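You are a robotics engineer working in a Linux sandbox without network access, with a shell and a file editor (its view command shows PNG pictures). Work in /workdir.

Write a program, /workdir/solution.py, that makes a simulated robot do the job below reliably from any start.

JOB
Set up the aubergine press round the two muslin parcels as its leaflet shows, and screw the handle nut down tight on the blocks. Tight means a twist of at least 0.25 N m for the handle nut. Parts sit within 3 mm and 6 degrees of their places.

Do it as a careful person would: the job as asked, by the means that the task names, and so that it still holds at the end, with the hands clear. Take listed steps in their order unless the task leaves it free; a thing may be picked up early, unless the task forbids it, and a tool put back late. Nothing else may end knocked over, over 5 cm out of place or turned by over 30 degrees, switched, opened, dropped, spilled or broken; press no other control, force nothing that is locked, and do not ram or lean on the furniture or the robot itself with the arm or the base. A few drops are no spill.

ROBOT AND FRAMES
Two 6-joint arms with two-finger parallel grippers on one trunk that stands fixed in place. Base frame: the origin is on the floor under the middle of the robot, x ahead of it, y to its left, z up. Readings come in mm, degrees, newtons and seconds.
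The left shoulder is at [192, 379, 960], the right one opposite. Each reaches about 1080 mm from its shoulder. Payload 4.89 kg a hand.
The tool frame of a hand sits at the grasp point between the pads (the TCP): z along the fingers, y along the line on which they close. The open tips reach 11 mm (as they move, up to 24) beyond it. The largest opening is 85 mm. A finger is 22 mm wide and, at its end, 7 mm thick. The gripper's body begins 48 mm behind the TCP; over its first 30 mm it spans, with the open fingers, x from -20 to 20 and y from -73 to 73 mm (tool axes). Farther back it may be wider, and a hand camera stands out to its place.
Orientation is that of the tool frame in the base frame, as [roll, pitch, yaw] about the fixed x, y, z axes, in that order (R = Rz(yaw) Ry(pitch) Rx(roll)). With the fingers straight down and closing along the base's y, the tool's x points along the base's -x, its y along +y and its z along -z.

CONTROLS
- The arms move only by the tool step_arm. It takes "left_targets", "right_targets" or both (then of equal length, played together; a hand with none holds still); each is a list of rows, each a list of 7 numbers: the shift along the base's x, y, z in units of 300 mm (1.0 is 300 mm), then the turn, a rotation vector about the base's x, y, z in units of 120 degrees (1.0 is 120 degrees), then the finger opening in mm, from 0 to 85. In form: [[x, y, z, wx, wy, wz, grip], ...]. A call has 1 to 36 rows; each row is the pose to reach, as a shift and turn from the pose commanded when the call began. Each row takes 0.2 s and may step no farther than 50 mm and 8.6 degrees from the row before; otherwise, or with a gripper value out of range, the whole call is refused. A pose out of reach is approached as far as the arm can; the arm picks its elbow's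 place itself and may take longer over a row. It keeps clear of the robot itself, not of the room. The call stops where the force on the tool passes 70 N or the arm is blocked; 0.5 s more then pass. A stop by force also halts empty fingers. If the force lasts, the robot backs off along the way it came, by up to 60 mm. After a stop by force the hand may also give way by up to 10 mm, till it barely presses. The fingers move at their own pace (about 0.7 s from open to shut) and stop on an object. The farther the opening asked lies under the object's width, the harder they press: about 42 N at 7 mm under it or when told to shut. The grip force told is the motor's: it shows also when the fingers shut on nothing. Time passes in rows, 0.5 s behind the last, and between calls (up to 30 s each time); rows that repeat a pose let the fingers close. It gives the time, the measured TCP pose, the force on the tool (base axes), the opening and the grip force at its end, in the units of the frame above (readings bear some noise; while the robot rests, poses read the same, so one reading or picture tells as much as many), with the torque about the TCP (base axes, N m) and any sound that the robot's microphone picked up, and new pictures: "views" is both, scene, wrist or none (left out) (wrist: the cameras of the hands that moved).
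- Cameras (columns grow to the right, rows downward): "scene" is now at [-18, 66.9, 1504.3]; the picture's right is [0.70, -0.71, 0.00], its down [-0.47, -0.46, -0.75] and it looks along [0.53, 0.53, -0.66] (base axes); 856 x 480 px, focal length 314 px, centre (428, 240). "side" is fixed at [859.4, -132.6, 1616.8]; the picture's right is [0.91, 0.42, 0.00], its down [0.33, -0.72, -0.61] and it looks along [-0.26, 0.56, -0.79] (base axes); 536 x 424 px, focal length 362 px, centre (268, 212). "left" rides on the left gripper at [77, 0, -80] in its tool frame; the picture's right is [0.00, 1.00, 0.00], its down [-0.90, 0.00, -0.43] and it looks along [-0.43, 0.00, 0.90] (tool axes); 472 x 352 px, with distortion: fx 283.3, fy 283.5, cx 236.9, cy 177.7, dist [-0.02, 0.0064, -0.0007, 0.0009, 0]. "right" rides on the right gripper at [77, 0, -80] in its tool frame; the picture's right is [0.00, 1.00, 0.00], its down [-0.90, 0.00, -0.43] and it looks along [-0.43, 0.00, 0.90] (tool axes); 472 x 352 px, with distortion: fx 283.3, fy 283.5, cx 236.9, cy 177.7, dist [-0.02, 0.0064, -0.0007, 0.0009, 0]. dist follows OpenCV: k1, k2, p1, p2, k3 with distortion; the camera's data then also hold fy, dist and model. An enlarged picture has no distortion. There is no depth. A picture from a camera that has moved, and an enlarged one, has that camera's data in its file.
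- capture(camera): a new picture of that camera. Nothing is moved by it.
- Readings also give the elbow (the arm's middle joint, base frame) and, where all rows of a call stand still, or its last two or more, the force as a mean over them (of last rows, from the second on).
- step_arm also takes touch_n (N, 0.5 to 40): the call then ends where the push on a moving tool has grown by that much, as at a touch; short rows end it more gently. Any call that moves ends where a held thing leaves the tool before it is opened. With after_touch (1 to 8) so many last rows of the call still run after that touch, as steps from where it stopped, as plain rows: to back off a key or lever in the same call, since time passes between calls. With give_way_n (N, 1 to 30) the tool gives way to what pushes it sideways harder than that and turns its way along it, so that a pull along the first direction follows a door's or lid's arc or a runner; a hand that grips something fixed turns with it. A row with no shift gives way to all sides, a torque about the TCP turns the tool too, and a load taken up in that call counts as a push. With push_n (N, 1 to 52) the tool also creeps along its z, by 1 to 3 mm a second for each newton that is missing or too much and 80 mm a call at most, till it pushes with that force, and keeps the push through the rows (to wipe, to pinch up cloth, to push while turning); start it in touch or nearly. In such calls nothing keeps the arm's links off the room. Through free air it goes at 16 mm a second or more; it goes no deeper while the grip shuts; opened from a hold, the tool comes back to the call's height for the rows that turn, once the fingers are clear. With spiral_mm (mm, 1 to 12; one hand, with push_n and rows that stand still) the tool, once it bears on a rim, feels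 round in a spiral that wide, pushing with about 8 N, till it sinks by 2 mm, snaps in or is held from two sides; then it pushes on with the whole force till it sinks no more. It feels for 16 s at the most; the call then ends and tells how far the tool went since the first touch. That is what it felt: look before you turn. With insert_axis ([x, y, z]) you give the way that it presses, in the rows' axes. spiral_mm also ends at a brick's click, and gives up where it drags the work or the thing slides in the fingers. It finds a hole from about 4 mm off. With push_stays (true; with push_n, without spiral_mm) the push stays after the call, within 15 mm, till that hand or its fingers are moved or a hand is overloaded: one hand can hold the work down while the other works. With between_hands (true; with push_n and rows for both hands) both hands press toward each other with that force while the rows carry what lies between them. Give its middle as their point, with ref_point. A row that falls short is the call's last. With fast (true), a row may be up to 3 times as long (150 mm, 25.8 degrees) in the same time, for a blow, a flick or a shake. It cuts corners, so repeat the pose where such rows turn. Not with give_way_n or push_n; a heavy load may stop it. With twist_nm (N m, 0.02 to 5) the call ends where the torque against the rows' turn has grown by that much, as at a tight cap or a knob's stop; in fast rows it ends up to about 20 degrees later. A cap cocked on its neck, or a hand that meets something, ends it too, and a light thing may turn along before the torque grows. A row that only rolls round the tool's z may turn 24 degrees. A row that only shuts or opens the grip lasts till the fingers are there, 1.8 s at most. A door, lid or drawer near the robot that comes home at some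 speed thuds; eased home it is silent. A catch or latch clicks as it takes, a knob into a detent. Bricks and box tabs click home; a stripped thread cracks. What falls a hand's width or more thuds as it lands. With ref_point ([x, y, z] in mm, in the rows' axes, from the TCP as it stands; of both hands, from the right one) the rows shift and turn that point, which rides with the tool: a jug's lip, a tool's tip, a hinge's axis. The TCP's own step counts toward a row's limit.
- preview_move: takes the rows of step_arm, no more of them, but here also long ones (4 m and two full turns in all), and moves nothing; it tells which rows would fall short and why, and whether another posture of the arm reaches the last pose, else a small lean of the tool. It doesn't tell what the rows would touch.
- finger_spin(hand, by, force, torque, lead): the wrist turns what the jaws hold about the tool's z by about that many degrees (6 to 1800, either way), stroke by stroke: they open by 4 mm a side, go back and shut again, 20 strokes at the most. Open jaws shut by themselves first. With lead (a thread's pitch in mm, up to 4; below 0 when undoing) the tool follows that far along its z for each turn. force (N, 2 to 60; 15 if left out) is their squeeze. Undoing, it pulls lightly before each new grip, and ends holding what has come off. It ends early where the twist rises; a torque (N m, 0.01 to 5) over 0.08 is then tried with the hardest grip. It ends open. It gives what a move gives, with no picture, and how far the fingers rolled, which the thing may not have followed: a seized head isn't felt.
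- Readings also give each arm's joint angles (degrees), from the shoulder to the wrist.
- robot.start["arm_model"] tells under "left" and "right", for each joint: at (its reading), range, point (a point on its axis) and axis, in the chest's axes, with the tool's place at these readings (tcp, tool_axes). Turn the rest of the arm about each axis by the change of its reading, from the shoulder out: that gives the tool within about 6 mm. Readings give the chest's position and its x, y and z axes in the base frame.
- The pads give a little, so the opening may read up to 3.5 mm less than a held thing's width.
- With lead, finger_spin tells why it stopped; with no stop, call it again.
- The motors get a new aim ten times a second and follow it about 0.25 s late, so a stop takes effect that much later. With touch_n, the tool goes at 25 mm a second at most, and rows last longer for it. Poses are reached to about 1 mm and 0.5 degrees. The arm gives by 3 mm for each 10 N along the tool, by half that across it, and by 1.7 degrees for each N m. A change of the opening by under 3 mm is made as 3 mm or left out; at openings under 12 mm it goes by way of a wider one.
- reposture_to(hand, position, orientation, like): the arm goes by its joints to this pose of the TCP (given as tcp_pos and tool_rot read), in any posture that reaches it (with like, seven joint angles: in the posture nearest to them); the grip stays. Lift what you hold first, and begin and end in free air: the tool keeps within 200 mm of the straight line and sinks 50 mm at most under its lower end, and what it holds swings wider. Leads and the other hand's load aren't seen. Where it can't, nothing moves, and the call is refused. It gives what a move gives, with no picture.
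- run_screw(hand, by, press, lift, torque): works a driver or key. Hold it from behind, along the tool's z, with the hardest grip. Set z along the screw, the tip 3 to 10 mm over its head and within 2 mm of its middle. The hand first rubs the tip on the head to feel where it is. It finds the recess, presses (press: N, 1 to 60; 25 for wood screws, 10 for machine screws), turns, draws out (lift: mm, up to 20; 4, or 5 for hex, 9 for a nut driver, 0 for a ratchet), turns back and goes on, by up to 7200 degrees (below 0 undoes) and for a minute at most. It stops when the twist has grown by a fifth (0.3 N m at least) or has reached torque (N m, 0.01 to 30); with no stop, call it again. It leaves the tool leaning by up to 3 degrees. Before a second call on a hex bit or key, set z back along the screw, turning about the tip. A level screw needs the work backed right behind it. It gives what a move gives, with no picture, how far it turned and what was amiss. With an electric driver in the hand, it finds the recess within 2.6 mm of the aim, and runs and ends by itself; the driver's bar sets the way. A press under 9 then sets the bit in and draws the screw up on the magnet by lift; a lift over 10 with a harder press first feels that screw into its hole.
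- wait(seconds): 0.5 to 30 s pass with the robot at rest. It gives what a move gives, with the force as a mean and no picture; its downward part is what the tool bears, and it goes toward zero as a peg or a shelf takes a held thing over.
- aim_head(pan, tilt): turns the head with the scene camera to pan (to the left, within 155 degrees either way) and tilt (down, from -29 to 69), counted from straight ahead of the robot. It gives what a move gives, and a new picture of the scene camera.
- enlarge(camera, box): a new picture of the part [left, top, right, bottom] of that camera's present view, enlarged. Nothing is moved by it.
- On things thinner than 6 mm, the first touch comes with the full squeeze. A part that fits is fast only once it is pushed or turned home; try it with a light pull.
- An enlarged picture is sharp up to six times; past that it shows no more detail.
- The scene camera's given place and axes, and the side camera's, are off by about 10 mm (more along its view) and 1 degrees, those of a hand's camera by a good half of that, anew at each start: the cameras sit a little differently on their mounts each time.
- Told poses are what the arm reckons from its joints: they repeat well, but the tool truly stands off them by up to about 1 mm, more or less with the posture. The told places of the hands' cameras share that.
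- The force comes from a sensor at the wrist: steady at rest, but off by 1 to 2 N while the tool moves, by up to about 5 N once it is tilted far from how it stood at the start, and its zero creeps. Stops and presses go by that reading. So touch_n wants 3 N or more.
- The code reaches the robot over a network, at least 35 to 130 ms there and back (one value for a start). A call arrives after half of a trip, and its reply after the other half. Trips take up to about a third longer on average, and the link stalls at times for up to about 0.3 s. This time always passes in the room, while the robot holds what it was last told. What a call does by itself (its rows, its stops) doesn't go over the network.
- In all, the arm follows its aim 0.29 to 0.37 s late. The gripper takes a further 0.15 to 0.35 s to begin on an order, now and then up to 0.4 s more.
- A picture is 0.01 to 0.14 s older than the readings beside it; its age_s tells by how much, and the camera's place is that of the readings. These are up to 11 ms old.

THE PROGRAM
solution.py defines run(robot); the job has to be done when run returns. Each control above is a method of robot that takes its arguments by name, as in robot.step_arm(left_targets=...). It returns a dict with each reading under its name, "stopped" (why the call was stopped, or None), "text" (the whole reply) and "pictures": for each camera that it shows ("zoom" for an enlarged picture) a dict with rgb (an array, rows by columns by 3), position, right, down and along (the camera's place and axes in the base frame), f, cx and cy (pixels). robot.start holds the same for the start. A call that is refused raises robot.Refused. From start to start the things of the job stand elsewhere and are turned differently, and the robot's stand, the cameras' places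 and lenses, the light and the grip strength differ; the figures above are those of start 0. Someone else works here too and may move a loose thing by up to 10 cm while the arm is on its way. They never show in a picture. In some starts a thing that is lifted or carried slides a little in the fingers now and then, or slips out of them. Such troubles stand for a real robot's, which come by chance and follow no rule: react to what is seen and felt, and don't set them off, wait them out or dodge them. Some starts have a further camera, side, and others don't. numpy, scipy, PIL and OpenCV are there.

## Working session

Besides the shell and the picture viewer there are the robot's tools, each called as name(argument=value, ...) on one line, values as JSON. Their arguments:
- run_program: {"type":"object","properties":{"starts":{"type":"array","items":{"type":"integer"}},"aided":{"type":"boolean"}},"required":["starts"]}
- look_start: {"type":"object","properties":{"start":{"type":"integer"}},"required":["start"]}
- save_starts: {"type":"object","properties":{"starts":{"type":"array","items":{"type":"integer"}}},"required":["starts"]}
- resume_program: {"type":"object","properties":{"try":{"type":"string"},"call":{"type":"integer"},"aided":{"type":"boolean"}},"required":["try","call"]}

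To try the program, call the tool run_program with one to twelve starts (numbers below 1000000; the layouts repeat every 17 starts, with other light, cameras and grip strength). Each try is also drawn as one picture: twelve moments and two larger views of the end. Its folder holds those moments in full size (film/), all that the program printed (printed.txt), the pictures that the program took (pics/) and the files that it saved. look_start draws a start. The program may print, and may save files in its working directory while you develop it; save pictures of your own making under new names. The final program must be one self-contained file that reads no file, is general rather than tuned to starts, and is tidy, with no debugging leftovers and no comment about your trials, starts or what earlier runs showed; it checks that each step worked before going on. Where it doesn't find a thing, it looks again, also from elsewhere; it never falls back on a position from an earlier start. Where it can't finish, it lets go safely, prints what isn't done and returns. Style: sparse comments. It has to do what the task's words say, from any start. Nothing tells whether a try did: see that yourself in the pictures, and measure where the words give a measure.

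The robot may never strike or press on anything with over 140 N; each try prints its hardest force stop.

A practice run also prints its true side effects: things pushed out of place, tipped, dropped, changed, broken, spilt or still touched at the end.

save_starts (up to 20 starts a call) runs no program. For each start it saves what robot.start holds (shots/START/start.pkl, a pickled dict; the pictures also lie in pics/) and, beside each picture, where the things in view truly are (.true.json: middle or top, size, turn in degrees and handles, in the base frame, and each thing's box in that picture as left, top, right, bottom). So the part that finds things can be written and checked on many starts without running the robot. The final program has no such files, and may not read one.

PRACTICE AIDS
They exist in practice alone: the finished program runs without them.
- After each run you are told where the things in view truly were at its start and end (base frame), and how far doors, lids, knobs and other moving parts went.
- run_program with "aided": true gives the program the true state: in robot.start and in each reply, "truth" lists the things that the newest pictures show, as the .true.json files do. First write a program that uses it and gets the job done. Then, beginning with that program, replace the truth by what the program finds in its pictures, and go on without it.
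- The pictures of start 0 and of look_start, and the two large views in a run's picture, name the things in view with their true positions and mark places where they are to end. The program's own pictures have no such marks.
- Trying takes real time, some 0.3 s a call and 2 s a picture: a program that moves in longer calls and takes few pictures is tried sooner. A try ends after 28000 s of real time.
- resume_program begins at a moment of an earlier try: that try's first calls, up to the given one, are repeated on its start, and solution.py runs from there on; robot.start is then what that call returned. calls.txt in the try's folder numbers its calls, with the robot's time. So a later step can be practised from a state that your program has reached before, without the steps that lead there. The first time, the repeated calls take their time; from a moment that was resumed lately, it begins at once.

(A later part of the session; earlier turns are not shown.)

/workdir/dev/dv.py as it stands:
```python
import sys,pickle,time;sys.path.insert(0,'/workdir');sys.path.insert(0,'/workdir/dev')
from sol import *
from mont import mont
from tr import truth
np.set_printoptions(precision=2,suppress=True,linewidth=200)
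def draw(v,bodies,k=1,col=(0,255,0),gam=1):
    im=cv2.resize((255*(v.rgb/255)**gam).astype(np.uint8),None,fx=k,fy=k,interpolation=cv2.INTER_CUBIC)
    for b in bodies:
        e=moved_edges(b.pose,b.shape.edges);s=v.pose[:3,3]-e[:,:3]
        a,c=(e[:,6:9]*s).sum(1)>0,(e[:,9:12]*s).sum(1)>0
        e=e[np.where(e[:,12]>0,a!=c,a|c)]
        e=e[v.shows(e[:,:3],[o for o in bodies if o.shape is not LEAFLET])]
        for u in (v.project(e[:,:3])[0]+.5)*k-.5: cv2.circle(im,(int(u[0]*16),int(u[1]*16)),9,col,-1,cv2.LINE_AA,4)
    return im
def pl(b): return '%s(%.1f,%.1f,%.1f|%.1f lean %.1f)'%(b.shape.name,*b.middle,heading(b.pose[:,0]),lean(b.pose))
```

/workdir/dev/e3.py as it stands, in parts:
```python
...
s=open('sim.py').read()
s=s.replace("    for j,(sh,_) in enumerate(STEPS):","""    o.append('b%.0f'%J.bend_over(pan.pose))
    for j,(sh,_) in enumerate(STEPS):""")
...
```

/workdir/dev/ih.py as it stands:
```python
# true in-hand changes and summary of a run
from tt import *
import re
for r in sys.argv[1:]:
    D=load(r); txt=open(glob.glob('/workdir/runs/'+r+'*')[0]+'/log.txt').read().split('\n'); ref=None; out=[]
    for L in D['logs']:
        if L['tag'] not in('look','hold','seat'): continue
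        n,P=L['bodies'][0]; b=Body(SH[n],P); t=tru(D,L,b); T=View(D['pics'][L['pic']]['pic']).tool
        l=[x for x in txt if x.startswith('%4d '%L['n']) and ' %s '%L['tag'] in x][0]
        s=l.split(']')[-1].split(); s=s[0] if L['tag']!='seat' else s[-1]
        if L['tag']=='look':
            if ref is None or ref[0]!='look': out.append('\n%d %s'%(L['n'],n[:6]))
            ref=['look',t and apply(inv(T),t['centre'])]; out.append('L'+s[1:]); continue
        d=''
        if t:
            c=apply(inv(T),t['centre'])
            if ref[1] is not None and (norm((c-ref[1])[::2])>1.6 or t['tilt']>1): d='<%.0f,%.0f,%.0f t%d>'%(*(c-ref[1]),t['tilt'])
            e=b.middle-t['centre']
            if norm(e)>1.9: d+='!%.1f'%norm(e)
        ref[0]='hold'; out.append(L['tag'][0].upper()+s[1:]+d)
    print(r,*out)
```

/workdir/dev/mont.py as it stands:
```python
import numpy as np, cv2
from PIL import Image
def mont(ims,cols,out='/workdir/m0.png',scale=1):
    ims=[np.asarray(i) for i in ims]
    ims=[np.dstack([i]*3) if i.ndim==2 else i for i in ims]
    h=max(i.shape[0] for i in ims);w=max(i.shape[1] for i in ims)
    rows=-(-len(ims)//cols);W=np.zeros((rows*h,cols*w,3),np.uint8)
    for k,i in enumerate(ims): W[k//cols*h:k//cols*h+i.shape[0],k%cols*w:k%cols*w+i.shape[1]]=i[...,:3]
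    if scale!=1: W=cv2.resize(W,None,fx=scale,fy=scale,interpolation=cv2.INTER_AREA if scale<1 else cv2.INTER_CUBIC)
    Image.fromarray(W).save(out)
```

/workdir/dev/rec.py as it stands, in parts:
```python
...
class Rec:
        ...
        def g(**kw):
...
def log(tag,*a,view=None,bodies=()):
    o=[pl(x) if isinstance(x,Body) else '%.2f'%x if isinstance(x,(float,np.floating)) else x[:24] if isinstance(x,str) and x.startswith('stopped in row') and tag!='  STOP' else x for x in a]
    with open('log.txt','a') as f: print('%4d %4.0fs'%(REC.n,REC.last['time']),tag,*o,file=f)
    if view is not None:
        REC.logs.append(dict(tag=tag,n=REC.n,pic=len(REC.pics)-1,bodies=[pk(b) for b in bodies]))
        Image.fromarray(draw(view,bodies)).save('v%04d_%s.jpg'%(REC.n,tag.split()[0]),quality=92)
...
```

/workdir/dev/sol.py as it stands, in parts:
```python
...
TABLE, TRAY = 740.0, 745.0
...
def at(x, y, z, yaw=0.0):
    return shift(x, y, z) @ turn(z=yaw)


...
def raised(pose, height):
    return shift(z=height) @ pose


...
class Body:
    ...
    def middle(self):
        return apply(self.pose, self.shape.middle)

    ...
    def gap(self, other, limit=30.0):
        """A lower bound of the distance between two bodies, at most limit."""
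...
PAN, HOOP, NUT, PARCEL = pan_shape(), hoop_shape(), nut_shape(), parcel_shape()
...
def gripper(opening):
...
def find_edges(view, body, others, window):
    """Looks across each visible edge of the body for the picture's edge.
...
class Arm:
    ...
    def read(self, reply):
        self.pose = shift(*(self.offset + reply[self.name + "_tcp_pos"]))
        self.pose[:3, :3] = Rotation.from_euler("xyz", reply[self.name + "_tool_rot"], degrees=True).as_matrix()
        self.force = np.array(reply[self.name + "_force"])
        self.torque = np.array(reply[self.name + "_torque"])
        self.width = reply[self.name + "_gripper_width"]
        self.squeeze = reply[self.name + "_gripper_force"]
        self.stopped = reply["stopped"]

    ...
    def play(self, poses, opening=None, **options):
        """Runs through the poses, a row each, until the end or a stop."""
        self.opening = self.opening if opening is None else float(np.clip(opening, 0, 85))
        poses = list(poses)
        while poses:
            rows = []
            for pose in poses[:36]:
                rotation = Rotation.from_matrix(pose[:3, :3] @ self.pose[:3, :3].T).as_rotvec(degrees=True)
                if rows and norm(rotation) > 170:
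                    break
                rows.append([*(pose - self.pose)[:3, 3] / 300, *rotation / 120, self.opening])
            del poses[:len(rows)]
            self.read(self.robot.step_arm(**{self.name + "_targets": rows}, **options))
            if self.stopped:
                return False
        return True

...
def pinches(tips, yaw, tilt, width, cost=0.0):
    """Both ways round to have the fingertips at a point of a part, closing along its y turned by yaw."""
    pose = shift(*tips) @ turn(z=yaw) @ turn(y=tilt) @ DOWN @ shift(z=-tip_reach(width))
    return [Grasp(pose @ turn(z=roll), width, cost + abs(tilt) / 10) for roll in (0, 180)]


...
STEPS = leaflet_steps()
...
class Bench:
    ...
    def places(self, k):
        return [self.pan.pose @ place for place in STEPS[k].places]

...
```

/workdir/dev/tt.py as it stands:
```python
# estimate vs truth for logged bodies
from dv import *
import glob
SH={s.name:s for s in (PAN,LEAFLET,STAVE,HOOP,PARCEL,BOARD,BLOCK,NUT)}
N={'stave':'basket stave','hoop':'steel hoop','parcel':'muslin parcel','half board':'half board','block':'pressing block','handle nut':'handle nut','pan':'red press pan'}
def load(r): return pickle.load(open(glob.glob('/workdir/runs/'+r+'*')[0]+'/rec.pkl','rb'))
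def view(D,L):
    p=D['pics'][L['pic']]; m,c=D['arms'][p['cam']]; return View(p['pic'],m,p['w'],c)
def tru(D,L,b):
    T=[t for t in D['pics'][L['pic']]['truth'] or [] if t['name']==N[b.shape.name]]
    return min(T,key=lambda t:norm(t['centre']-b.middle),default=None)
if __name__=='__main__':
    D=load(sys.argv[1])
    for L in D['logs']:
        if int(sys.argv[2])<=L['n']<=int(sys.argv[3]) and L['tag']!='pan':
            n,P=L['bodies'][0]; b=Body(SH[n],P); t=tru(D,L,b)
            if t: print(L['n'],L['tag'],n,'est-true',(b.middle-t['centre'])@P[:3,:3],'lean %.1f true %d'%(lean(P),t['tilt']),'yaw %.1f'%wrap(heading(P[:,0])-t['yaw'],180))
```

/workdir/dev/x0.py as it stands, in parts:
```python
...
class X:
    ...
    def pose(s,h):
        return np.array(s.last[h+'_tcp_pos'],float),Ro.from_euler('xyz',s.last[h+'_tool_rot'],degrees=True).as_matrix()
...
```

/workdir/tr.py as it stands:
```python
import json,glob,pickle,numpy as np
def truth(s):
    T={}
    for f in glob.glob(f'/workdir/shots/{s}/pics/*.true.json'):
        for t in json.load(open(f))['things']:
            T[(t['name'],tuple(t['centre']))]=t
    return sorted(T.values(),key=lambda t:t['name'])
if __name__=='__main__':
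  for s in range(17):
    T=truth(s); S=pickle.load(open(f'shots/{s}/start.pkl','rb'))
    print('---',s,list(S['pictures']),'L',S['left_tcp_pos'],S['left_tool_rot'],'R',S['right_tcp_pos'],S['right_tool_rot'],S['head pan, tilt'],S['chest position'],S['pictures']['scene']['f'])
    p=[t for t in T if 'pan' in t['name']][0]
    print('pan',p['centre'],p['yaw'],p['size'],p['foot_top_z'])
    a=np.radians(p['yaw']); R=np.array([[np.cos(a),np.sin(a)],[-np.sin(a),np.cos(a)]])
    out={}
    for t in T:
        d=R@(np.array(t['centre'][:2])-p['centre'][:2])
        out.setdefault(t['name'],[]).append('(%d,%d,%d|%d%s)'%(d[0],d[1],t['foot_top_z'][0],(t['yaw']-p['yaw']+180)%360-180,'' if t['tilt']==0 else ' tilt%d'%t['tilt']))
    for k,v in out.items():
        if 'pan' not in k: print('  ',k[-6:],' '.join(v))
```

run_program(starts=[2,8,10,12,13,14], aided=true)

```text
start 2: the program ran to its end; ended at 817 s after 427 calls; force stops 0; side effects: none; picture: runs/019_start2/film.png
truly, at the start (base frame, mm): red press pan middle [774.0, -49.0, 813.0], turned -96.0 degrees; basket stave middle [815.0, 297.0, 795.0], turned -175.0 degrees; basket stave middle [693.0, 297.0, 795.0], turned 165.0 degrees; basket stave middle [850.0, 170.0, 795.0], turned -90.0 degrees; basket stave middle [755.0, 298.0, 795.0], turned -71.0 degrees; basket stave middle [889.0, 117.0, 795.0], turned -37.0 degrees; basket stave middle [893.0, 211.0, 795.0], turned -59.0 degrees; basket stave middle [954.0, 230.0, 795.0], turned -88.0 degrees; basket stave middle [763.0, 95.0, 795.0], turned 48.0 degrees; steel hoop middle [737.0, 200.0, 754.0], turned -90.0 degrees; muslin parcel middle [906.0, -265.0, 771.0], turned -95.0 degrees; half board middle [700.0, -329.0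, 758.0], turned -18.0 degrees; pressing block middle [673.0, -229.0, 757.0], turned 3.0 degrees; muslin parcel middle [895.0, -380.0, 771.0], turned -95.0 degrees; half board middle [798.0, -372.0, 758.0], turned -73.0 degrees; pressing block middle [740.0, -254.0, 757.0], turned 95.0 degrees
truly, at the end (base frame, mm): red press pan middle [817.0, -49.0, 813.0], turned -89.0 degrees; basket stave middle [826.0, -103.0, 802.0], turned -179.0 degrees; basket stave middle [825.0, 5.0, 802.0], turned -178.0 degrees; basket stave middle [772.0, -50.0, 802.0], turned -89.0 degrees; basket stave middle [786.0, -12.0, 802.0], turned 46.0 degrees; basket stave middle [863.0, -9.0, 802.0], turned -44.0 degrees; basket stave middle [788.0, -88.0, 802.0], turned -43.0 degrees; basket stave middle [879.0, -48.0, 802.0], turned -89.0 degrees; basket stave middle [864.0, -86.0, 802.0], turned 46.0 degrees; steel hoop middle [825.0, -49.0, 845.0], turned 166.0 degrees; muslin parcel middle [853.0, -49.0, 792.0], turned -90.0 degrees; half board middle [799.0, -48.0, 831.0], turned 91.0 degrees; pressing block middle [826.0, -32.0, 852.0], turned 89.0 degrees; muslin parcel middle [800.0, -50.0, 792.0], turned 91.0 degrees; half board middle [853.0, -49.0, 831.0], turned -89.0 degrees; pressing block middle [826.0, -66.0, 852.0], turned 88.0 degrees
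stave x8 1.0/1; hoop x1 0.4/0; parcel x2 2.1/1; half b x2 1.4/0; block x2 1.3/3
tight 16 t=817 ["the right arm didn't arrive (stopped in row ", "the right arm didn't arrive (stopped in row "]

start 8: the program ran to its end; ended at 1458 s after 632 calls; force stops 0; side effects: none; picture: runs/019_start8/film.png
truly, at the start (base frame, mm): red press pan middle [779.0, -114.0, 813.0], turned 92.0 degrees; basket stave middle [988.0, 227.0, 790.0], turned 74.0 degrees; basket stave middle [850.0, 180.0, 795.0], turned -90.0 degrees; basket stave middle [882.0, 240.0, 795.0], turned -54.0 degrees; basket stave middle [762.0, 245.0, 795.0], turned -131.0 degrees; basket stave middle [717.0, 243.0, 795.0], turned 180.0 degrees; basket stave middle [942.0, 247.0, 795.0], turned -97.0 degrees; basket stave middle [881.0, 137.0, 795.0], turned -153.0 degrees; basket stave middle [920.0, 60.0, 795.0], turned -90.0 degrees; steel hoop middle [720.0, 110.0, 754.0], turned -16.0 degrees; muslin parcel middle [890.0, -331.0, 771.0], turned -87.0 degrees; half board middle [826.0, -307.0, 758.0], turned -69.0 degrees; pressing block middle [718.0, -305.0, 757.0], turned -87.0 degrees; muslin parcel middle [895.0, -447.0, 771.0], turned -87.0 degrees; half board middle [826.0, -450.0, 758.0], turned -87.0 degrees; pressing block middle [703.0, -390.0, 757.0], turned -86.0 degrees
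truly, at the end (base frame, mm): red press pan middle [779.0, -114.0, 813.0], turned 92.0 degrees; basket stave middle [988.0, 227.0, 790.0], turned 74.0 degrees; basket stave middle [850.0, 180.0, 795.0], turned -90.0 degrees; basket stave middle [882.0, 240.0, 795.0], turned -54.0 degrees; basket stave middle [762.0, 245.0, 795.0], turned -131.0 degrees; basket stave middle [717.0, 243.0, 795.0], turned 180.0 degrees; basket stave middle [942.0, 247.0, 795.0], turned -97.0 degrees; basket stave middle [881.0, 137.0, 795.0], turned -153.0 degrees; basket stave middle [920.0, 60.0, 795.0], turned -90.0 degrees; steel hoop middle [720.0, 110.0, 754.0], turned -16.0 degrees; muslin parcel middle [744.0, -115.0, 792.0], turned 92.0 degrees; half board middle [826.0, -307.0, 758.0], turned -69.0 degrees; pressing block middle [718.0, -305.0, 757.0], turned -87.0 degrees; muslin parcel middle [911.0, -349.0, 766.0], turned -88.0 degrees; half board middle [826.0, -450.0, 758.0], turned -87.0 degrees; pressing block middle [703.0, -390.0, 757.0], turned -86.0 degrees
stave x8 351.7/88; hoop x1 247.3/0; parcel x2 263.3/79; half b x2 345.6/19; block x2 283.2/2
NOT DONE no parcel can be brought to its place 1 t=1458 ["the right arm didn't arrive (stopped in row ", 'no parcel can be brought to its place', 'no parcel can be brought to its place', 'no parcel can be brought to its place', 'no parcel can be brought to its place', 'no parcel can be brought to its place', 'no parcel can be brought to its place', 'no parcel can be brought to its place', 'no parcel can be brought to its place']

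start 10: the program ran to its end; ended at 794 s after 403 calls; force stops 0; side effects: none; picture: runs/019_start10/film.png
truly, at the start (base frame, mm): red press pan middle [832.0, -106.0, 813.0], turned 88.0 degrees; basket stave middle [734.0, 49.0, 795.0], turned 156.0 degrees; basket stave middle [813.0, 250.0, 795.0], turned -21.0 degrees; basket stave middle [789.0, 49.0, 795.0], turned 106.0 degrees; basket stave middle [841.0, 56.0, 795.0], turned -92.0 degrees; basket stave middle [918.0, 234.0, 795.0], turned -92.0 degrees; basket stave middle [766.0, 257.0, 795.0], turned 14.0 degrees; basket stave middle [866.0, 106.0, 795.0], turned 74.0 degrees; basket stave middle [911.0, 54.0, 795.0], turned -92.0 degrees; steel hoop middle [732.0, 151.0, 754.0], turned -92.0 degrees; muslin parcel middle [919.0, -305.0, 771.0], turned -111.0 degrees; half board middle [839.0, -320.0, 758.0], turned -94.0 degrees; pressing block middle [748.0, -298.0, 757.0], turned -35.0 degrees; muslin parcel middle [901.0, -440.0, 771.0], turned -94.0 degrees; half board middle [832.0, -436.0, 758.0], turned -94.0 degrees; pressing block middle [725.0, -364.0, 757.0], turned 85.0 degrees
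truly, at the end (base frame, mm): red press pan middle [832.0, -106.0, 813.0], turned 88.0 degrees; basket stave middle [860.0, -145.0, 802.0], turned 43.0 degrees; basket stave middle [825.0, -52.0, 802.0], turned -3.0 degrees; basket stave middle [877.0, -109.0, 802.0], turned 88.0 degrees; basket stave middle [769.0, -103.0, 802.0], turned -92.0 degrees; basket stave middle [863.0, -69.0, 802.0], turned -48.0 degrees; basket stave middle [786.0, -67.0, 802.0], turned 43.0 degrees; basket stave middle [783.0, -142.0, 802.0], turned 132.0 degrees; basket stave middle [821.0, -160.0, 802.0], turned -2.0 degrees; steel hoop middle [823.0, -106.0, 845.0], turned -19.0 degrees; muslin parcel middle [849.0, -107.0, 792.0], turned -92.0 degrees; half board middle [797.0, -105.0, 831.0], turned 88.0 degrees; pressing block middle [822.0, -123.0, 852.0], turned -93.0 degrees; muslin parcel middle [797.0, -105.0, 792.0], turned 87.0 degrees; half board middle [850.0, -107.0, 831.0], turned -93.0 degrees; pressing block middle [825.0, -89.0, 852.0], turned 87.0 degrees
stave x8 1.3/1; hoop x1 0.2/0; parcel x2 0.6/1; half b x2 0.8/1; block x2 1.6/1
tight 16 t=794 ["the pan isn't where it was"]

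start 12: the program ran to its end; ended at 905 s after 409 calls; force stops 0; side effects: none; picture: runs/019_start12/film.png
truly, at the start (base frame, mm): red press pan middle [750.0, -60.0, 813.0], turned -81.0 degrees; basket stave middle [827.0, 175.0, 795.0], turned -79.0 degrees; basket stave middle [888.0, 261.0, 795.0], turned 80.0 degrees; basket stave middle [987.0, 265.0, 790.0], turned -44.0 degrees; basket stave middle [769.0, 303.0, 795.0], turned -124.0 degrees; basket stave middle [920.0, 290.0, 795.0], turned -90.0 degrees; basket stave middle [952.0, 194.0, 795.0], turned 98.0 degrees; basket stave middle [689.0, 85.0, 795.0], turned -140.0 degrees; basket stave middle [886.0, 83.0, 795.0], turned 20.0 degrees; steel hoop middle [737.0, 200.0, 754.0], turned -90.0 degrees; muslin parcel middle [889.0, -271.0, 771.0], turned 99.0 degrees; half board middle [809.0, -268.0, 758.0], turned -88.0 degrees; pressing block middle [678.0, -235.0, 757.0], turned 75.0 degrees; muslin parcel middle [882.0, -382.0, 771.0], turned -88.0 degrees; half board middle [813.0, -384.0, 758.0], turned -88.0 degrees; pressing block middle [684.0, -286.0, 757.0], turned 100.0 degrees
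truly, at the end (base frame, mm): red press pan middle [750.0, -60.0, 813.0], turned -81.0 degrees; basket stave middle [791.0, -15.0, 802.0], turned -36.0 degrees; basket stave middle [716.0, -27.0, 802.0], turned 54.0 degrees; basket stave middle [813.0, -50.0, 802.0], turned -81.0 degrees; basket stave middle [751.0, -6.0, 802.0], turned -171.0 degrees; basket stave middle [946.0, 352.0, 757.0], turned -11.0 degrees; basket stave middle [767.0, -112.0, 802.0], turned -171.0 degrees; basket stave middle [772.0, 98.0, 751.0], turned -81.0 degrees; basket stave middle [802.0, -90.0, 802.0], turned -126.0 degrees; steel hoop middle [737.0, 206.0, 754.0], turned -90.0 degrees; muslin parcel middle [733.0, -63.0, 792.0], turned 99.0 degrees; half board middle [809.0, -268.0, 758.0], turned -88.0 degrees; pressing block middle [678.0, -235.0, 757.0], turned 75.0 degrees; muslin parcel middle [785.0, -55.0, 792.0], turned -81.0 degrees; half board middle [813.0, -384.0, 758.0], turned -88.0 degrees; pressing block middle [684.0, -286.0, 757.0], turned 100.0 degrees
stave x8 400.9/90; hoop x1 280.8/0; parcel x2 1.4/0; half b x2 338.6/7; block x2 242.8/24
NOT DONE the stave isn't where it was 8 t=905 ['the stave slipped out', "the stave doesn't go into its place", "the part didn't come down on the table", 'the stave slipped out', "the stave isn't where it was", "the stave isn't where it was", "the stave isn't where it was", "the stave isn't where it was", "the stave isn't where it was", "the stave isn't where it was", "the stave isn't where it was", "the stave isn't where it was"]

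start 13: the program ran to its end; ended at 901 s after 453 calls; force stops 0; side effects: none; picture: runs/019_start13/film.png
truly, at the start (base frame, mm): red press pan middle [830.0, -111.0, 813.0], turned 82.0 degrees; basket stave middle [896.0, 183.0, 795.0], turned -112.0 degrees; basket stave middle [884.0, 109.0, 795.0], turned -132.0 degrees; basket stave middle [737.0, 246.0, 795.0], turned -102.0 degrees; basket stave middle [710.0, 43.0, 795.0], turned -152.0 degrees; basket stave middle [920.0, 240.0, 795.0], turned -90.0 degrees; basket stave middle [824.0, 211.0, 795.0], turned -85.0 degrees; basket stave middle [988.0, 224.0, 790.0], turned -135.0 degrees; basket stave middle [949.0, 47.0, 795.0], turned 96.0 degrees; steel hoop middle [737.0, 150.0, 754.0], turned -90.0 degrees; muslin parcel middle [876.0, -306.0, 771.0], turned -89.0 degrees; half board middle [807.0, -307.0, 758.0], turned -89.0 degrees; pressing block middle [705.0, -275.0, 757.0], turned -89.0 degrees; muslin parcel middle [878.0, -422.0, 771.0], turned -89.0 degrees; half board middle [809.0, -423.0, 758.0], turned -89.0 degrees; pressing block middle [706.0, -327.0, 757.0], turned -89.0 degrees
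truly, at the end (base frame, mm): red press pan middle [830.0, -111.0, 813.0], turned 82.0 degrees; basket stave middle [828.0, -56.0, 802.0], turned 173.0 degrees; basket stave middle [875.0, -117.0, 802.0], turned -97.0 degrees; basket stave middle [768.0, -103.0, 802.0], turned 83.0 degrees; basket stave middle [854.0, -152.0, 802.0], turned -143.0 degrees; basket stave middle [779.0, -142.0, 802.0], turned -53.0 degrees; basket stave middle [788.0, -67.0, 802.0], turned 38.0 degrees; basket stave middle [814.0, -163.0, 802.0], turned 173.0 degrees; basket stave middle [864.0, -76.0, 802.0], turned 128.0 degrees; steel hoop middle [823.0, -109.0, 845.0], turned -22.0 degrees; muslin parcel middle [848.0, -113.0, 792.0], turned -97.0 degrees; half board middle [849.0, -113.0, 831.0], turned -98.0 degrees; pressing block middle [821.0, -127.0, 852.0], turned -98.0 degrees; muslin parcel middle [796.0, -106.0, 792.0], turned 82.0 degrees; half board middle [796.0, -106.0, 831.0], turned 82.0 degrees; pressing block middle [825.0, -93.0, 852.0], turned 81.0 degrees
stave x8 1.3/1; hoop x1 1.8/0; parcel x2 1.4/1; half b x2 1.5/0; block x2 2.3/1
tight 16 t=901 ["the pan isn't where it was", "the stave isn't where it was", "the pan isn't where it was"]

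start 14: the program ran to its end; ended at 742 s after 388 calls; force stops 0; side effects: none; picture: runs/019_start14/film.png
truly, at the start (base frame, mm): red press pan middle [763.0, -63.0, 813.0], turned -8.0 degrees; basket stave middle [834.0, 302.0, 795.0], turned -88.0 degrees; basket stave middle [989.0, 216.0, 790.0], turned -129.0 degrees; basket stave middle [803.0, 115.0, 795.0], turned 45.0 degrees; basket stave middle [744.0, 102.0, 795.0], turned 151.0 degrees; basket stave middle [989.0, 270.0, 790.0], turned 176.0 degrees; basket stave middle [907.0, 245.0, 795.0], turned -88.0 degrees; basket stave middle [883.0, 105.0, 795.0], turned -71.0 degrees; basket stave middle [938.0, 132.0, 795.0], turned 73.0 degrees; steel hoop middle [725.0, 208.0, 754.0], turned -88.0 degrees; muslin parcel middle [902.0, -282.0, 771.0], turned -87.0 degrees; half board middle [832.0, -285.0, 758.0], turned -87.0 degrees; pressing block middle [667.0, -318.0, 757.0], turned 175.0 degrees; muslin parcel middle [908.0, -408.0, 771.0], turned -75.0 degrees; half board middle [837.0, -401.0, 758.0], turned -87.0 degrees; pressing block middle [731.0, -323.0, 757.0], turned 148.0 degrees
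truly, at the end (base frame, mm): red press pan middle [763.0, -63.0, 813.0], turned -8.0 degrees; basket stave middle [732.0, -11.0, 802.0], turned -143.0 degrees; basket stave middle [796.0, -98.0, 802.0], turned -143.0 degrees; basket stave middle [771.0, -1.0, 802.0], turned -8.0 degrees; basket stave middle [711.0, -47.0, 802.0], turned -98.0 degrees; basket stave middle [756.0, -107.0, 802.0], turned 172.0 degrees; basket stave middle [721.0, -86.0, 802.0], turned 127.0 degrees; basket stave middle [807.0, -22.0, 802.0], turned -53.0 degrees; basket stave middle [817.0, -62.0, 802.0], turned 82.0 degrees; steel hoop middle [764.0, -55.0, 845.0], turned 114.0 degrees; muslin parcel middle [761.0, -80.0, 792.0], turned 171.0 degrees; half board middle [768.0, -29.0, 831.0], turned -9.0 degrees; pressing block middle [780.0, -56.0, 852.0], turned 171.0 degrees; muslin parcel middle [768.0, -28.0, 792.0], turned -8.0 degrees; half board middle [760.0, -81.0, 831.0], turned 171.0 degrees; pressing block middle [747.0, -52.0, 852.0], turned 171.0 degrees
stave x8 1.1/0; hoop x1 0.8/0; parcel x2 1.1/1; half b x2 1.3/1; block x2 1.6/1
tight 16 t=742 ["the parcel isn't where it was"]
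```

```bash
cd /workdir/dev; cat > sl.py <<'E'
# slip events: where the tool was, and what became of the part
from tt import *
for r in sys.argv[1:]:
    D=load(r); txt=open(glob.glob('/workdir/runs/'+r+'*')[0]+'/log.txt').read().split('\n')
    for i,(n,k,kw,o) in enumerate(D['calls']):
        if 'left the tool' in (o.get('stopped') or ''):
            h='left' if 'left_targets' in kw else 'right'
            plan=[l for l in txt if ' plan ' in l and int(l.split()[0])<n][-1]; g=[l for l in txt if ' grip ' in l and int(l.split()[0])<n][-1]
            name=plan.split(' plan ')[1].split('(')[0].split(' ',1)[1]
            G=[c for c in D['calls'] if c[0]==int(g.split()[0])][0][3]; p=np.array(o[h+'_tcp_pos'])
            before=[t for P in D['pics'] if P['truth'] and P['n']<n for t in P['truth'] if t['name']==N[name]]
            after={(tuple(t['centre']),t['yaw'],t['tilt']) for P in D['pics'] if P['truth'] and n<P['n']<n+16 for t in P['truth'] if t['name']==N[name] and all(norm(np.subtract(t['centre'],b['centre']))>1.5 for b in before)}
            pan=[t for P in D['pics'] if P['truth'] and P['n']<n for t in P['truth'] if 'pan' in t['name']][-1]['centre']
            print(r,n,name,'row',o['stopped'].split()[3],'of',len(kw[h+'_targets']),'t+%.1f'%(o['time']-G['time']),'moved',(p-G[h+'_tcp_pos']).round(),'to pan %.0f'%norm(p[:2]-pan[:2]),'->',after, [l for l in o['text'].split('\n') if 'thud' in l])
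E
python sl.py 017_start15 018_start15 019_start2 019_start8 019_start12; for s in 2 8 10 12 13 14; do python ih.py 019_start$s | grep "<" | grep -v "t90\|t180" | cut -c1-170; done
```

```text
017_start15 166 stave row 4 of 4 t+1.3 moved [-0. -0. 50.] to pan 55 -> set() []
018_start15 301 half board row 20 of 20 t+6.5 moved [ 10. 166. 122.] to pan 43 -> {((825.0, -71.0, 831.0), 164.0, 0)} []
018_start15 346 half board row 9 of 16 t+4.3 moved [ 14. 174. 158.] to pan 150 -> {((823.0, -246.0, 758.0), -66.0, 0)} ['heard: thud']
019_start2 221 half board row 6 of 14 t+3.4 moved [ 16.  80. 157.] to pan 243 -> {((800.0, -362.0, 758.0), -45.0, 0)} ['heard: thud']
019_start2 254 half board row 19 of 20 t+6.1 moved [ 94. 282. 122.] to pan 25 -> {((800.0, -50.0, 831.0), 97.0, 0)} []
019_start8 65 parcel row 6 of 10 t+3.4 moved [-49. 220.  45.] to pan 152 -> {((911.0, -349.0, 766.0), -88.0, 79)} []
019_start12 93 stave row 4 of 4 t+1.3 moved [-0.  0. 50.] to pan 157 -> {((774.0, 95.0, 758.0), -74.0, 97), ((772.0, 96.0, 754.0), -78.0, 90)} []
019_start12 251 stave row 4 of 4 t+1.4 moved [ 0.  0. 50.] to pan 390 -> {((946.0, 348.0, 757.0), -11.0, 103), ((945.0, 345.0, 767.0), -6.0, 107)} []
86 stave L.93 L.97 H.95 H.78<1,-0,2 t0> S.84<1,-0,2 t0> 
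116 stave L.97 L.92 H.93 H.84<1,1,2 t1>!2.5 S.83<1,1,2 t1> 
89 stave L.89 L.92 L.94 L.94 H.71<8,-1,15 t2>!17.3 H.76<8,0,15 t2>!16.8 S.45<9,-2,15 t2>!17.4 H.58<9,-2,15 t2>!17.3 S.62<9,-1,12 t1>!15.4 H.73<9,-2,12 t1>!15.3 S.65<8,-0,
87 stave L.88 L.94 H.74 H.87<2,-1,-0 t1> S.84<3,-0,-0 t0>!2.0 
101 stave L.97 L.95 H.93 H.92<2,0,1 t0> S.77<3,0,0 t0>!2.1 
249 half b L.92 L.91 H.88 H.91<-2,-0,0 t0> S.95 
57 parcel L.26 L.98 L.92 H.81 H.80 S.61<2,0,0 t0> 
198 hoop L.00 L.00 H.00 H.93<2,-2,-1 t0> S.91 
213 half b L.91 L.82 H.86 H.85<-2,-2,-0 t0> S.85 H.80 S.87 
231 half b L.92 L.93 H.86 H.89<1,-1,1 t0> S.84 
```

```bash
cd /workdir; grep -v "in press\|other\|===" runs/019_start12/log.txt | awk '$1>=150 && $1<=262' | cut -c1-140 | head -90
```

```text
 156  372s find_pan pan(751.4,-59.5,812.5|-81.2 lean 0.0) 0.72
 162  386s pan [ 0.06 -0.39 -0.1 ] 0.75
 162  386s review 3 12
 162  386s found stave(633.0,-19.6,790.0|-179.3 lean 0.0) 2.04
 168  403s find_pan pan(751.3,-59.7,812.5|-81.1 lean 0.0) 0.79
 174  418s pan [ 0.01 -0.07 -0.02] 0.76
 174  418s review 3 13
 174  418s plan 3 stave(633.0,-19.6,790.0|-179.3 lean 0.0) right 0.00 12 28 0.00 direct
 176  425s look stave(634.3,-19.6,790.0|179.8 lean 0.0) [ 1.35  0.01 -0.  ] 1.00
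 177  428s down [-0.25 -0.41  0.24  0.   -0.   -0.05] [ 0.  -0.3  1. ] None
 178  428s look stave(634.3,-19.8,790.0|179.8 lean 0.0) [-0.09 -0.13 -0.  ] 1.00
 179  430s grip 12.00 28.30 [-0.2 -0.5  0.6]
 181  432s hold [-0.04  0.3   0.   -0.04  0.02 -0.02] 0.93 12.00
 183  438s hold [ 0.04  0.04 -0.01 -0.03 -0.02 -0.02] 0.75 12.00
 183  438s pan [-0.86 -0.3  -0.07] 0.85
 184  442s set [-0.21 -0.47 -0.61 -0.07 -0.   -0.25] [-0.8 -0.7  5. ] [0.03 0.04 0.  ] None
 185  442s pan [ 0.08  0.4  -0.1 ] 0.89
 185  442s seat [0.47 0.26 0.  ] 0.38 height 0.71 0.77
 188  446s pan [-0.31 -0.04  0.37] 0.85
 188  446s placed 3 [-0.04 -0.14 -0.  ] 0.44 0.71
 188  446s plan 4 stave(987.8,266.5,790.0|137.2 lean 0.0) left 20.00 12 28 2.66 direct
 191  455s look stave(987.1,266.2,790.0|135.9 lean 0.0) [-0.64 -0.3  -0.  ] 1.00
 192  459s down [ 0.2   0.4  -0.29  0.2  -0.4   0.01] [ 0.4 -0.2  0.3] None
 193  459s look stave(987.2,266.1,790.0|135.9 lean 0.0) [ 0.12 -0.07 -0.  ] 0.94
 194  461s grip 12.00 25.10 [ 0.2 -0.5  0.6]
 196  463s hold [ 0.02 -0.25 -0.01  0.07 -0.01  0.06] 0.84 12.00
 198  466s hold [ 0.05 -0.08  0.   -0.03 -0.03 -0.05] 0.83 12.00
 198  466s pan [-0.41 -0.4  -0.15] 0.93
 199  470s set [-0.27  0.72 -0.57 -0.06 -0.26 -0.01] [1.  0.1 1.6] [-0.03  0.1  -0.01] stopped in row 18 (left 
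 200  470s pan [ 0.09  0.15 -0.07] 0.94
 200  470s seat [ 0.76 -0.23  0.  ] 0.22 height 0.44 0.74
 203  474s pan [-0.08  0.28 -0.03] 0.92
 203  474s placed 4 [-0.14 -0.31 -0.01] 0.37 0.94
 203  474s plan 5 stave(827.2,176.1,795.0|100.4 lean 0.0) left 0.00 12 28 0.00 direct
 205  477s look stave(827.2,176.2,795.0|100.8 lean 0.0) [-0.07  0.05  0.  ] 0.85
 206  480s down [-0.4   0.39  0.21  0.3  -0.   -0.09] [-0.2  0.6  0.4] None
 207  480s look stave(827.1,176.2,795.0|100.8 lean 0.0) [-0.05  0.04 -0.  ] 0.88
 208  482s grip 12.00 27.90 [0.4 0.5 0.4]
 210  484s hold [-0.05 -0.16 -0.01  0.01  0.03 -0.03] 0.70 12.00
 212  487s hold [ 0.02  0.   -0.01 -0.03 -0.   -0.03] 0.87 12.00
 212  487s pan [ 0.35 -0.28 -0.04] 0.87
 213  491s set [-0.31 -0.5  -0.44 -0.12 -0.03  0.14] [0.4 0.3 0.9] [-0.05  0.04  0.03] stopped in row 18 (left 
 214  491s pan [ 0.1  -0.36  0.11] 0.83
 214  491s seat [-0.16 -0.16  0.  ] 0.28 height 0.67 0.79
 217  495s pan [ 0.18  0.5  -0.07] 0.87
 217  495s placed 5 [-0.32 -0.21  0.  ] 0.18 0.86
 217  495s plan 6 stave(768.9,304.3,795.0|57.1 lean 0.0) left 0.00 12 28 0.00 direct
 219  499s look stave(769.0,304.0,795.0|56.3 lean 0.0) [ 0.14 -0.28 -0.  ] 0.99
 220  502s down [ 0.14  0.24  0.35 -0.1   0.   -0.22] [ 0.4 -0.1  0.4] None
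 221  502s look stave(768.9,304.3,795.0|56.3 lean 0.0) [-0.12  0.24 -0.  ] 0.97
 222  505s grip 12.00 27.40 [0.4 0.1 0.1]
 224  506s hold [ 0.08 -0.04 -0.01 -0.04 -0.05  0.02] 0.88 12.00
 226  509s hold [-0.03  0.05 -0.01  0.01  0.01  0.  ] 0.81 12.00
 226  509s pan [ 0.33 -0.37 -0.1 ] 0.94
 227  514s set [-0.45 -0.31 -0.39  0.12 -0.14  0.  ] [0.  0.8 0.7] [-0.1   0.04  0.03] stopped in row 18 (left 
 228  514s pan [-0.29  0.14  0.05] 0.93
 228  514s seat [ 0.87 -0.47  0.  ] 0.13 height 0.48 0.80
 231  517s pan [ 0.26 -0.07 -0.01] 0.91
 231  517s placed 6 [ 0.55 -0.32  0.01] 0.26 0.87
 231  517s plan 7 stave(889.0,262.4,795.0|79.5 lean 0.0) left 0.00 12 28 0.14 direct
 233  521s look stave(887.8,261.7,795.0|80.1 lean 0.0) [-1.17 -0.72 -0.  ] 0.95
 234  524s down [ 0.4   0.23 -0.47 -0.    0.1   0.49] [0.3 0.5 0.2] None
 235  524s look stave(887.9,261.9,795.0|80.0 lean 0.0) [ 0.1  0.2 -0. ] 0.95
 236  526s grip 12.00 27.40 [0.4 0.  0.3]
 238  528s hold [ 0.1  -0.03  0.   -0.03 -0.05  0.  ] 0.92 12.00
 240  532s hold [ 0.02  0.25 -0.01  0.03 -0.02 -0.01] 0.82 12.00
 240  532s pan [0.01 0.13 0.01] 0.94
 241  536s set [-0.51 -0.26 -0.75  0.1  -0.07 -0.25] [0.5 0.2 0.7] [-0.07  0.09  0.02] stopped in row 18 (left 
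 242  536s pan [-0.06 -0.01 -0.01] 0.89
 242  536s seat [0.6  0.19 0.  ] 0.28 height 0.75 0.82
 245  540s pan [0.13 0.02 0.01] 0.91
 245  540s placed 7 [0.54 0.21 0.01] 0.24 0.91
 245  540s plan 8 stave(920.8,291.2,795.0|89.8 lean 0.0) left 0.00 12 28 0.94 direct
 247  546s look stave(920.1,291.4,795.0|90.2 lean 0.0) [-0.74  0.23 -0.  ] 0.76
 248  549s down [ 0.08 -0.37  0.01  0.2  -0.1   0.32] [-0.1  0.3  0.2] None
 249  549s look stave(920.1,291.1,795.0|89.9 lean 0.0) [-0.02 -0.29 -0.  ] 0.77
 250  551s grip 12.00 28.20 [0.1 0.2 0.7]
 251  552s   STOP stopped in row 4 (left hand): the held thing left the tool; the commanded pose is now the measured one
 252  552s TROUBLE the stave slipped out
 262  569s found stave(946.7,347.1,746.0|171.5 lean 90.0) 1.45
 262  569s plan 8 stave(946.7,347.1,746.0|171.5 lean 90.0) left 30.00 32 48 10.63 direct
```

```bash
cd /workdir; grep -v "in press\|other\|===\| pan \[" runs/019_start12/log.txt | awk '$1>=86 && $1<=150' | cut -c1-140 | head -60; cd dev; python - <<'E'
from mont import *
from tt import *
ims=[]
def pics(r,lo,hi,k=1):
    D=load(r); return [p['pic']['rgb'] for p in D['pics'] if lo<=p['n']<=hi and p['wide']][:k]
ims=pics('019_start12',95,105,2)+pics('019_start12',253,263,2)+pics('019_start8',66,100,5)[3:]
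mont(ims,3)
E
```

```text
  86  204s placed 2 [ 0.03  0.32 -0.  ] 0.25 0.95
  86  204s plan 3 stave(688.7,85.2,795.0|37.8 lean 0.0) right 0.00 12 28 0.00 direct
  89  214s look stave(689.5,85.5,795.0|39.4 lean 0.0) [ 0.76  0.29 -0.  ] 0.89
  90  218s down [ 0.04 -0.69  0.18  0.2   0.2   0.08] [ 0.2 -0.3  0.1] None
  91  218s look stave(689.7,85.7,795.0|39.4 lean 0.0) [0.24 0.19 0.  ] 0.92
  92  220s grip 12.00 29.70 [ 0.1 -0.7  0.2]
  93  221s   STOP stopped in row 4 (right hand): the held thing left the tool; the commanded pose is now the measured one
  94  221s TROUBLE the stave slipped out
 105  241s find_pan pan(750.9,-59.3,812.5|-81.3 lean 0.0) 0.84
 112  259s review 3 12
 112  259s found stave(772.6,97.7,751.0|103.0 lean 90.0) 1.92
 112  259s plan 3 stave(885.9,83.6,795.0|20.8 lean 0.0) right 30.00 12 28 3.24 direct
 114  269s look stave(886.2,83.4,795.0|19.9 lean 0.0) [ 0.34 -0.29  0.  ] 0.94
 115  273s down [-0.61 -0.57  0.26  0.03  0.2  -0.12] [1.2 0.  1.1] None
 116  273s look stave(887.0,83.5,795.0|19.8 lean 0.0) [0.75 0.12 0.  ] 0.94
 117  275s grip 12.00 28.40 [ 0.9 -0.1  1.4]
 119  276s hold [ 0.01 -0.13 -0.   -0.   -0.    0.03] 0.71 12.00
 121  280s hold [ 0.   -0.15 -0.01 -0.01 -0.    0.02] 0.76 12.00
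 122  281s set [-16.67  -9.37 -27.22  -0.04  -0.2    0.07] [0.  0.5 3. ] [0.1  0.25 0.06] stopped in row 4 (right 
 123  281s seat [ 8.18 -4.53 31.76] 0.26 height 31.76 0.45
 125  283s hold [ 0.   -0.72  0.   -0.06 -0.    0.08] 0.58 12.00
 126  284s set [-16.39  -4.88 -26.88  -0.11  -0.21  -0.  ] [0.7 0.6 1. ] [0.03 0.13 0.05] stopped in row 5 (right 
 127  302s spiral [-15.75  -7.23 -25.05  -0.26  -0.31  -0.78] [1.  1.5 8. ] None
 128  302s seat [ 6.76 -3.06 29.62] 0.85 height 29.62 0.62
 130  303s hold [ 0.   -0.16  0.01 -0.05 -0.    0.05] 0.73 12.00
 131  305s set [-15.17  -4.07 -25.08  -0.33  -0.11  -0.12] [ 0.8 -0.3  1.6] [0.07 0.22 0.12] stopped in row 4 (right 
 132  322s spiral [-14.64  -5.92 -23.43   0.57  -0.41   0.75] [0.6 0.6 8.3] None
 133  322s seat [ 5.63 -2.65 27.55] 1.13 height 27.55 0.65
 134  324s TROUBLE the stave doesn't go into its place
 140  334s hold [-0.01  0.64 -0.    0.01  0.   -0.03] 0.67 12.00
 141  337s set_down [ 0.72 -0.68 13.28 -0.2  -0.2  -0.1 ] [1.7 0.5 2.4] stopped in row 11 (right
 141  337s TROUBLE the part didn't come down on the table
 147  351s hold [-0.01 -0.13 -0.   -0.02  0.01  0.02] 0.76 12.00
 148  354s set_down [ 0.3  -0.25 13.1  -0.22  0.1  -0.21] [-0.6 -0.5  0. ] stopped in row 11 (right
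```

View /workdir/m0.png

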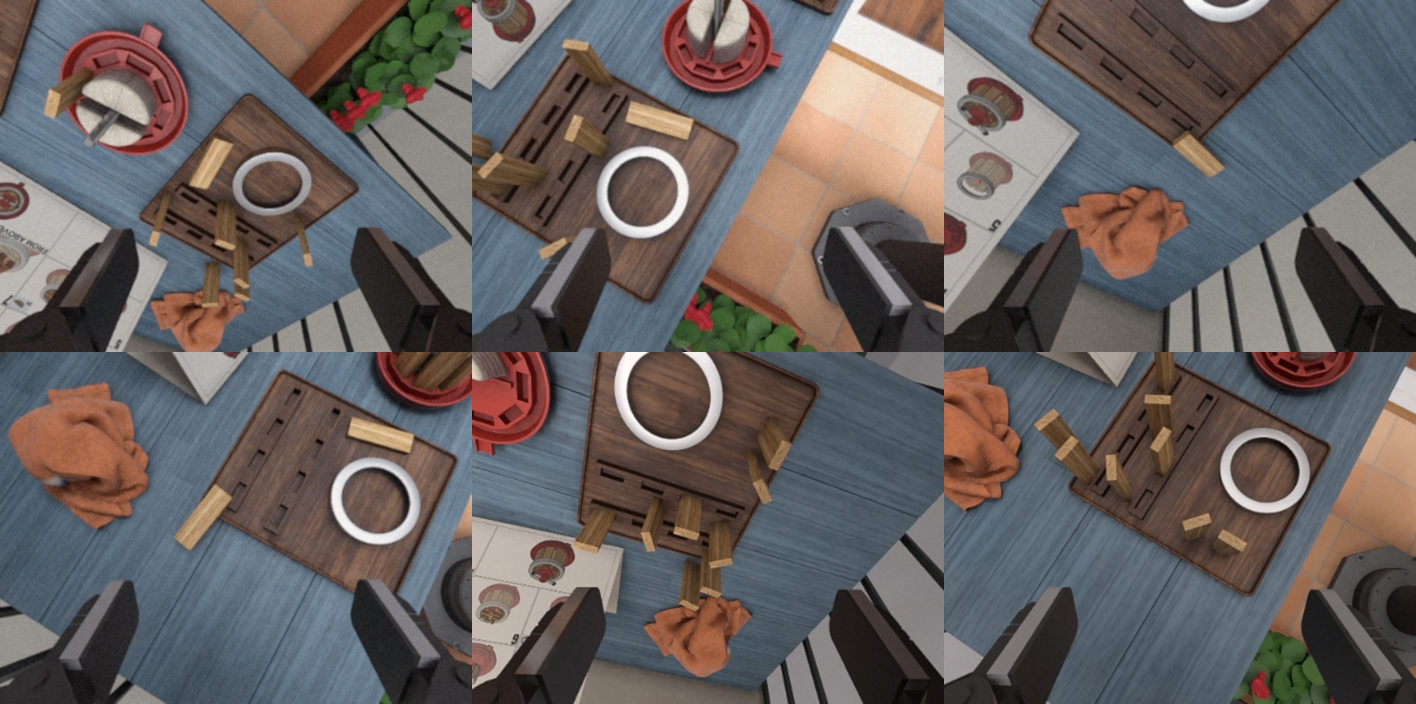

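```bash
cd /workdir/dev; cat > sg.py <<'E'
from dv import *
P=at(750,0,TABLE); pan=Body(PAN,P)
B=[Body(s.shape,P@s.places[0]) for s in STEPS]
def clear(k,g,rel,obs=None):
    h=Body(gripper(round(g.width+rel-1)),B[k].pose@g.pose)
    return [round(min(h.gap(b,8) for b in grp),1) for grp in ([pan],[b for b in (obs or B[:k])])]
def best(k,gs,rel,obs=None): return max((clear(k,g,rel,obs) for g in gs),key=min)
if __name__=='__main__':
    print('board')
    for z in (13,15,17):
        o=[]
        for x in range(10,22,2):
            for t in (0,4,8,12,16,20):
                c=best(12,pinches((x,24.6,z+11*np.sin(np.radians(t))),0,t,12),4); o.append((min(c),x,t,c))
        print(z,sorted(o)[::-1][:4])
    print('parcel')
    for z in (18,22,26,30,37):
        print(z,[(x,t,[clear(1,g,4) for g in pinches((x,25,z),0,t,34.5)]) for x,t in((19,12),(18,20),(16,30))])
    print('stave')
    for z in (69,72,76):
        print(z,[(t,[clear(9,g,5.5) for g in pinches((-18*np.tan(np.radians(t)),0,z+11*np.sin(np.radians(t))),0,t,12)][0]) for t in (0,10,20,30,38)])
    print('block')
    for z in (6,9,12,14):
        print(z,[best(14,pinches((x,0,z),0,0,72),5.5) for x in (-10,-7,-4)],[best(k,pinches((0,21,z),90,12,20),4) for k in (13,14)])
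E
python sg.py | sed 's/np.float64//g; s/[()]//g'
```

```text
board
13 [-0.5, 10, 20, [0.4, -0.5], -1.0, 12, 16, [-0.3, -1.0], -1.2, 14, 12, [-1.2, -1.2], -1.3, 12, 20, [1.7, -1.3]]
15 [-0.2, 10, 20, [0.6, -0.2], -0.5, 12, 16, [-0.3, -0.5], -1.2, 14, 12, [-1.2, -1.2], -1.2, 12, 20, [2.1, -1.2]]
17 [0.2, 10, 20, [0.6, 0.2], -0.3, 12, 16, [-0.3, -0.2], -0.7, 12, 20, [1.6, -0.7], -1.2, 14, 12, [-1.2, -0.7]]
parcel
18 [19, 12, [[2.5, 3.5], [2.5, 3.5]], 18, 20, [[1.9, 1.8], [1.9, 1.8]], 16, 30, [[0.9, 0.0], [0.9, 0.0]]]
22 [19, 12, [[2.5, 4.3], [2.5, 4.3]], 18, 20, [[2.0, 4.3], [2.0, 4.3]], 16, 30, [[0.9, 3.2], [0.9, 3.2]]]
26 [19, 12, [[2.1, 4.3], [2.1, 4.3]], 18, 20, [[2.0, 4.3], [2.0, 4.3]], 16, 30, [[0.9, 4.3], [0.9, 4.3]]]
30 [19, 12, [[2.3, 4.3], [2.3, 4.3]], 18, 20, [[2.0, 4.3], [2.0, 4.3]], 16, 30, [[0.9, 4.3], [0.9, 4.3]]]
37 [19, 12, [[2.5, 4.3], [2.5, 4.3]], 18, 20, [[2.0, 4.3], [2.0, 4.3]], 16, 30, [[0.9, 4.3], [0.9, 4.3]]]
stave
69 [0, [-1.2, 3.2], 10, [-0.0, 2.9], 20, [1.4, 3.1], 30, [3.0, 0.3], 38, [5.3, -2.5]]
72 [0, [0.3, 6.2], 10, [1.5, 5.3], 20, [2.8, 4.7], 30, [4.1, 2.5], 38, [5.3, -0.9]]
76 [0, [2.4, 8], 10, [3.6, 6.8], 20, [4.4, 4.8], 30, [4.7, 2.6], 38, [6.7, 0.1]]
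block
6 [[8, -1.6], [8, -2.1], [8, -2.2]] [[4.2, -1.7], [4.2, -1.7]]
9 [[8, 0.3], [8, 0.3], [8, -0.8]] [[4.1, -0.5], [4.1, -0.5]]
12 [[8, 2.5], [8, 1.3], [8, 0.2]] [[4.0, 0.2], [4.0, 0.2]]
14 [[8, 2.5], [8, 1.8], [8, 0.2]] [[4.1, 0.4], [4.1, 0.4]]
```

```bash
cd /workdir/dev; cat > ts.py <<'E'
from tt import *
def wsup(body,v,others=()):
    o,J,c=find_edges(v,body,others,2.0)
    w=(J[:,:3]@body.pose[2,:3])**2
    return (w*np.clip(c/4,0,1)*(abs(o)<0.7)).sum()/(w.sum()+1), w.sum()
rows={}
for r in sys.argv[1:]:
    D=load(r)
    for L in D['logs']:
        if L['tag']!='hold': continue
        n,P=L['bodies'][0]; b=Body(SH[n],P); t=tru(D,L,b); v=view(D,L)
        s0=b.middle[2]-t['centre'][2] if t else 0
        if t and (t['tilt']>3 or norm((b.middle-t['centre'])[:2])>3): continue
        S=np.arange(-16,26,1.); sc=np.array([wsup(Body(b.shape,raised(P,-s)),v)[0] for s in S])
        near=abs(S-s0)<=2.6
        rows.setdefault(n,[]).append((sc[near].max(),sc[abs(S-s0)>4.5].max(),S[near][sc[near].argmax()]-s0,S[abs(S-s0)>4.5][sc[abs(S-s0)>4.5].argmax()]-s0,s0,wsup(b,v)[1],r,L['n']))
for n,R in rows.items():
    A=np.array([x[:6] for x in R]); print(n,len(R),'true',np.percentile(A[:,0],[0,10,50]),'false',np.percentile(A[:,1],[50,90,100]),'margin',np.percentile(A[:,0]-A[:,1],[0,5,20,50]),'err',np.percentile(A[:,2],[5,50,95]),'w',np.median(A[:,5]).round())
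    print('   ',[(x[6][4:],x[7],np.round(x[:5],1).tolist()) for x in sorted(R,key=lambda x:x[0]-x[1])[:3]+[x for x in R if x[4]>3.5][:4]])
E
python ts.py 016_start3 018_start4 018_start15 019_start2 019_start10 019_start12 019_start13 019_start14
```

```text
parcel 32 true [0.44 0.59 0.89] false [0.44 0.54 0.6 ] margin [-0.05  0.17  0.3   0.43] err [-0.98  0.    0.67] w 14.0
    [('start15', 81, [0.4, 0.5, 0.8, -15.2, -0.8]), ('start15', 101, [0.6, 0.4, 0.8, -13.2, -0.8]), ('start12', 49, [0.7, 0.5, 0.1, -14.9, -0.1])]
stave 139 true [0.19 0.53 0.7 ] false [0.41 0.59 0.68] margin [-0.15  0.03  0.14  0.28] err [-0.96 -0.07  0.97] w 5.0
    [('start12', 125, [0.5, 0.7, -0.2, -13.2, 17.2]), ('start10', 212, [0.5, 0.7, 0.2, -15.8, -0.2]), ('start15', 237, [0.5, 0.6, 0.6, -15.4, -0.6]), ('start3', 183, [0.7, 0.5, -0.2, -7.2, 4.2]), ('start3', 187, [0.8, 0.5, 0.9, -18.1, 4.1]), ('start15', 208, [0.8, 0.4, -0.6, -5.6, 3.6]), ('start12', 119, [0.7, 0.5, -0.3, -22.3, 17.3])]
hoop 14 true [0.88 0.89 0.92] false [0.51 0.57 0.57] margin [0.34 0.34 0.38 0.41] err [-0.52 -0.04  0.17] w 18.0
    [('start3', 208, [0.9, 0.6, 0.2, -9.8, -0.2]), ('start10', 227, [0.9, 0.6, 0.0, -9.0, -0.0]), ('start13', 240, [0.9, 0.6, -0.3, 9.7, 0.3])]
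half board 33 true [0.72 0.74 0.8 ] false [0.45 0.51 0.54] margin [0.28 0.29 0.32 0.35] err [-1.28 -0.13  0.35] w 35.0
    [('start15', 327, [0.8, 0.5, -1.6, 9.4, 0.6]), ('start14', 224, [0.7, 0.4, 0.5, 19.5, -0.5]), ('start10', 255, [0.8, 0.5, 0.4, 11.4, -0.4])]
block 28 true [0.59 0.69 0.79] false [0.44 0.6  0.69] margin [0.1  0.14 0.22 0.36] err [-0.51  0.17  0.62] w 28.0
    [('start2', 308, [0.6, 0.5, -0.4, 15.6, 0.4]), ('start3', 264, [0.8, 0.7, 0.1, 24.1, -0.1]), ('start13', 298, [0.8, 0.6, 0.2, -13.8, -0.2])]
handle nut 16 true [0.48 0.69 0.74] false [0.38 0.44 0.48] margin [0.12 0.21 0.3  0.35] err [0.   0.   1.25] w 22.0
    [('start2', 322, [0.5, 0.4, 2.0, 17.0, 0.0]), ('start13', 323, [0.7, 0.5, 1.0, 16.0, 0.0]), ('start4', 347, [0.7, 0.4, 0.0, 8.0, 0.0])]
```

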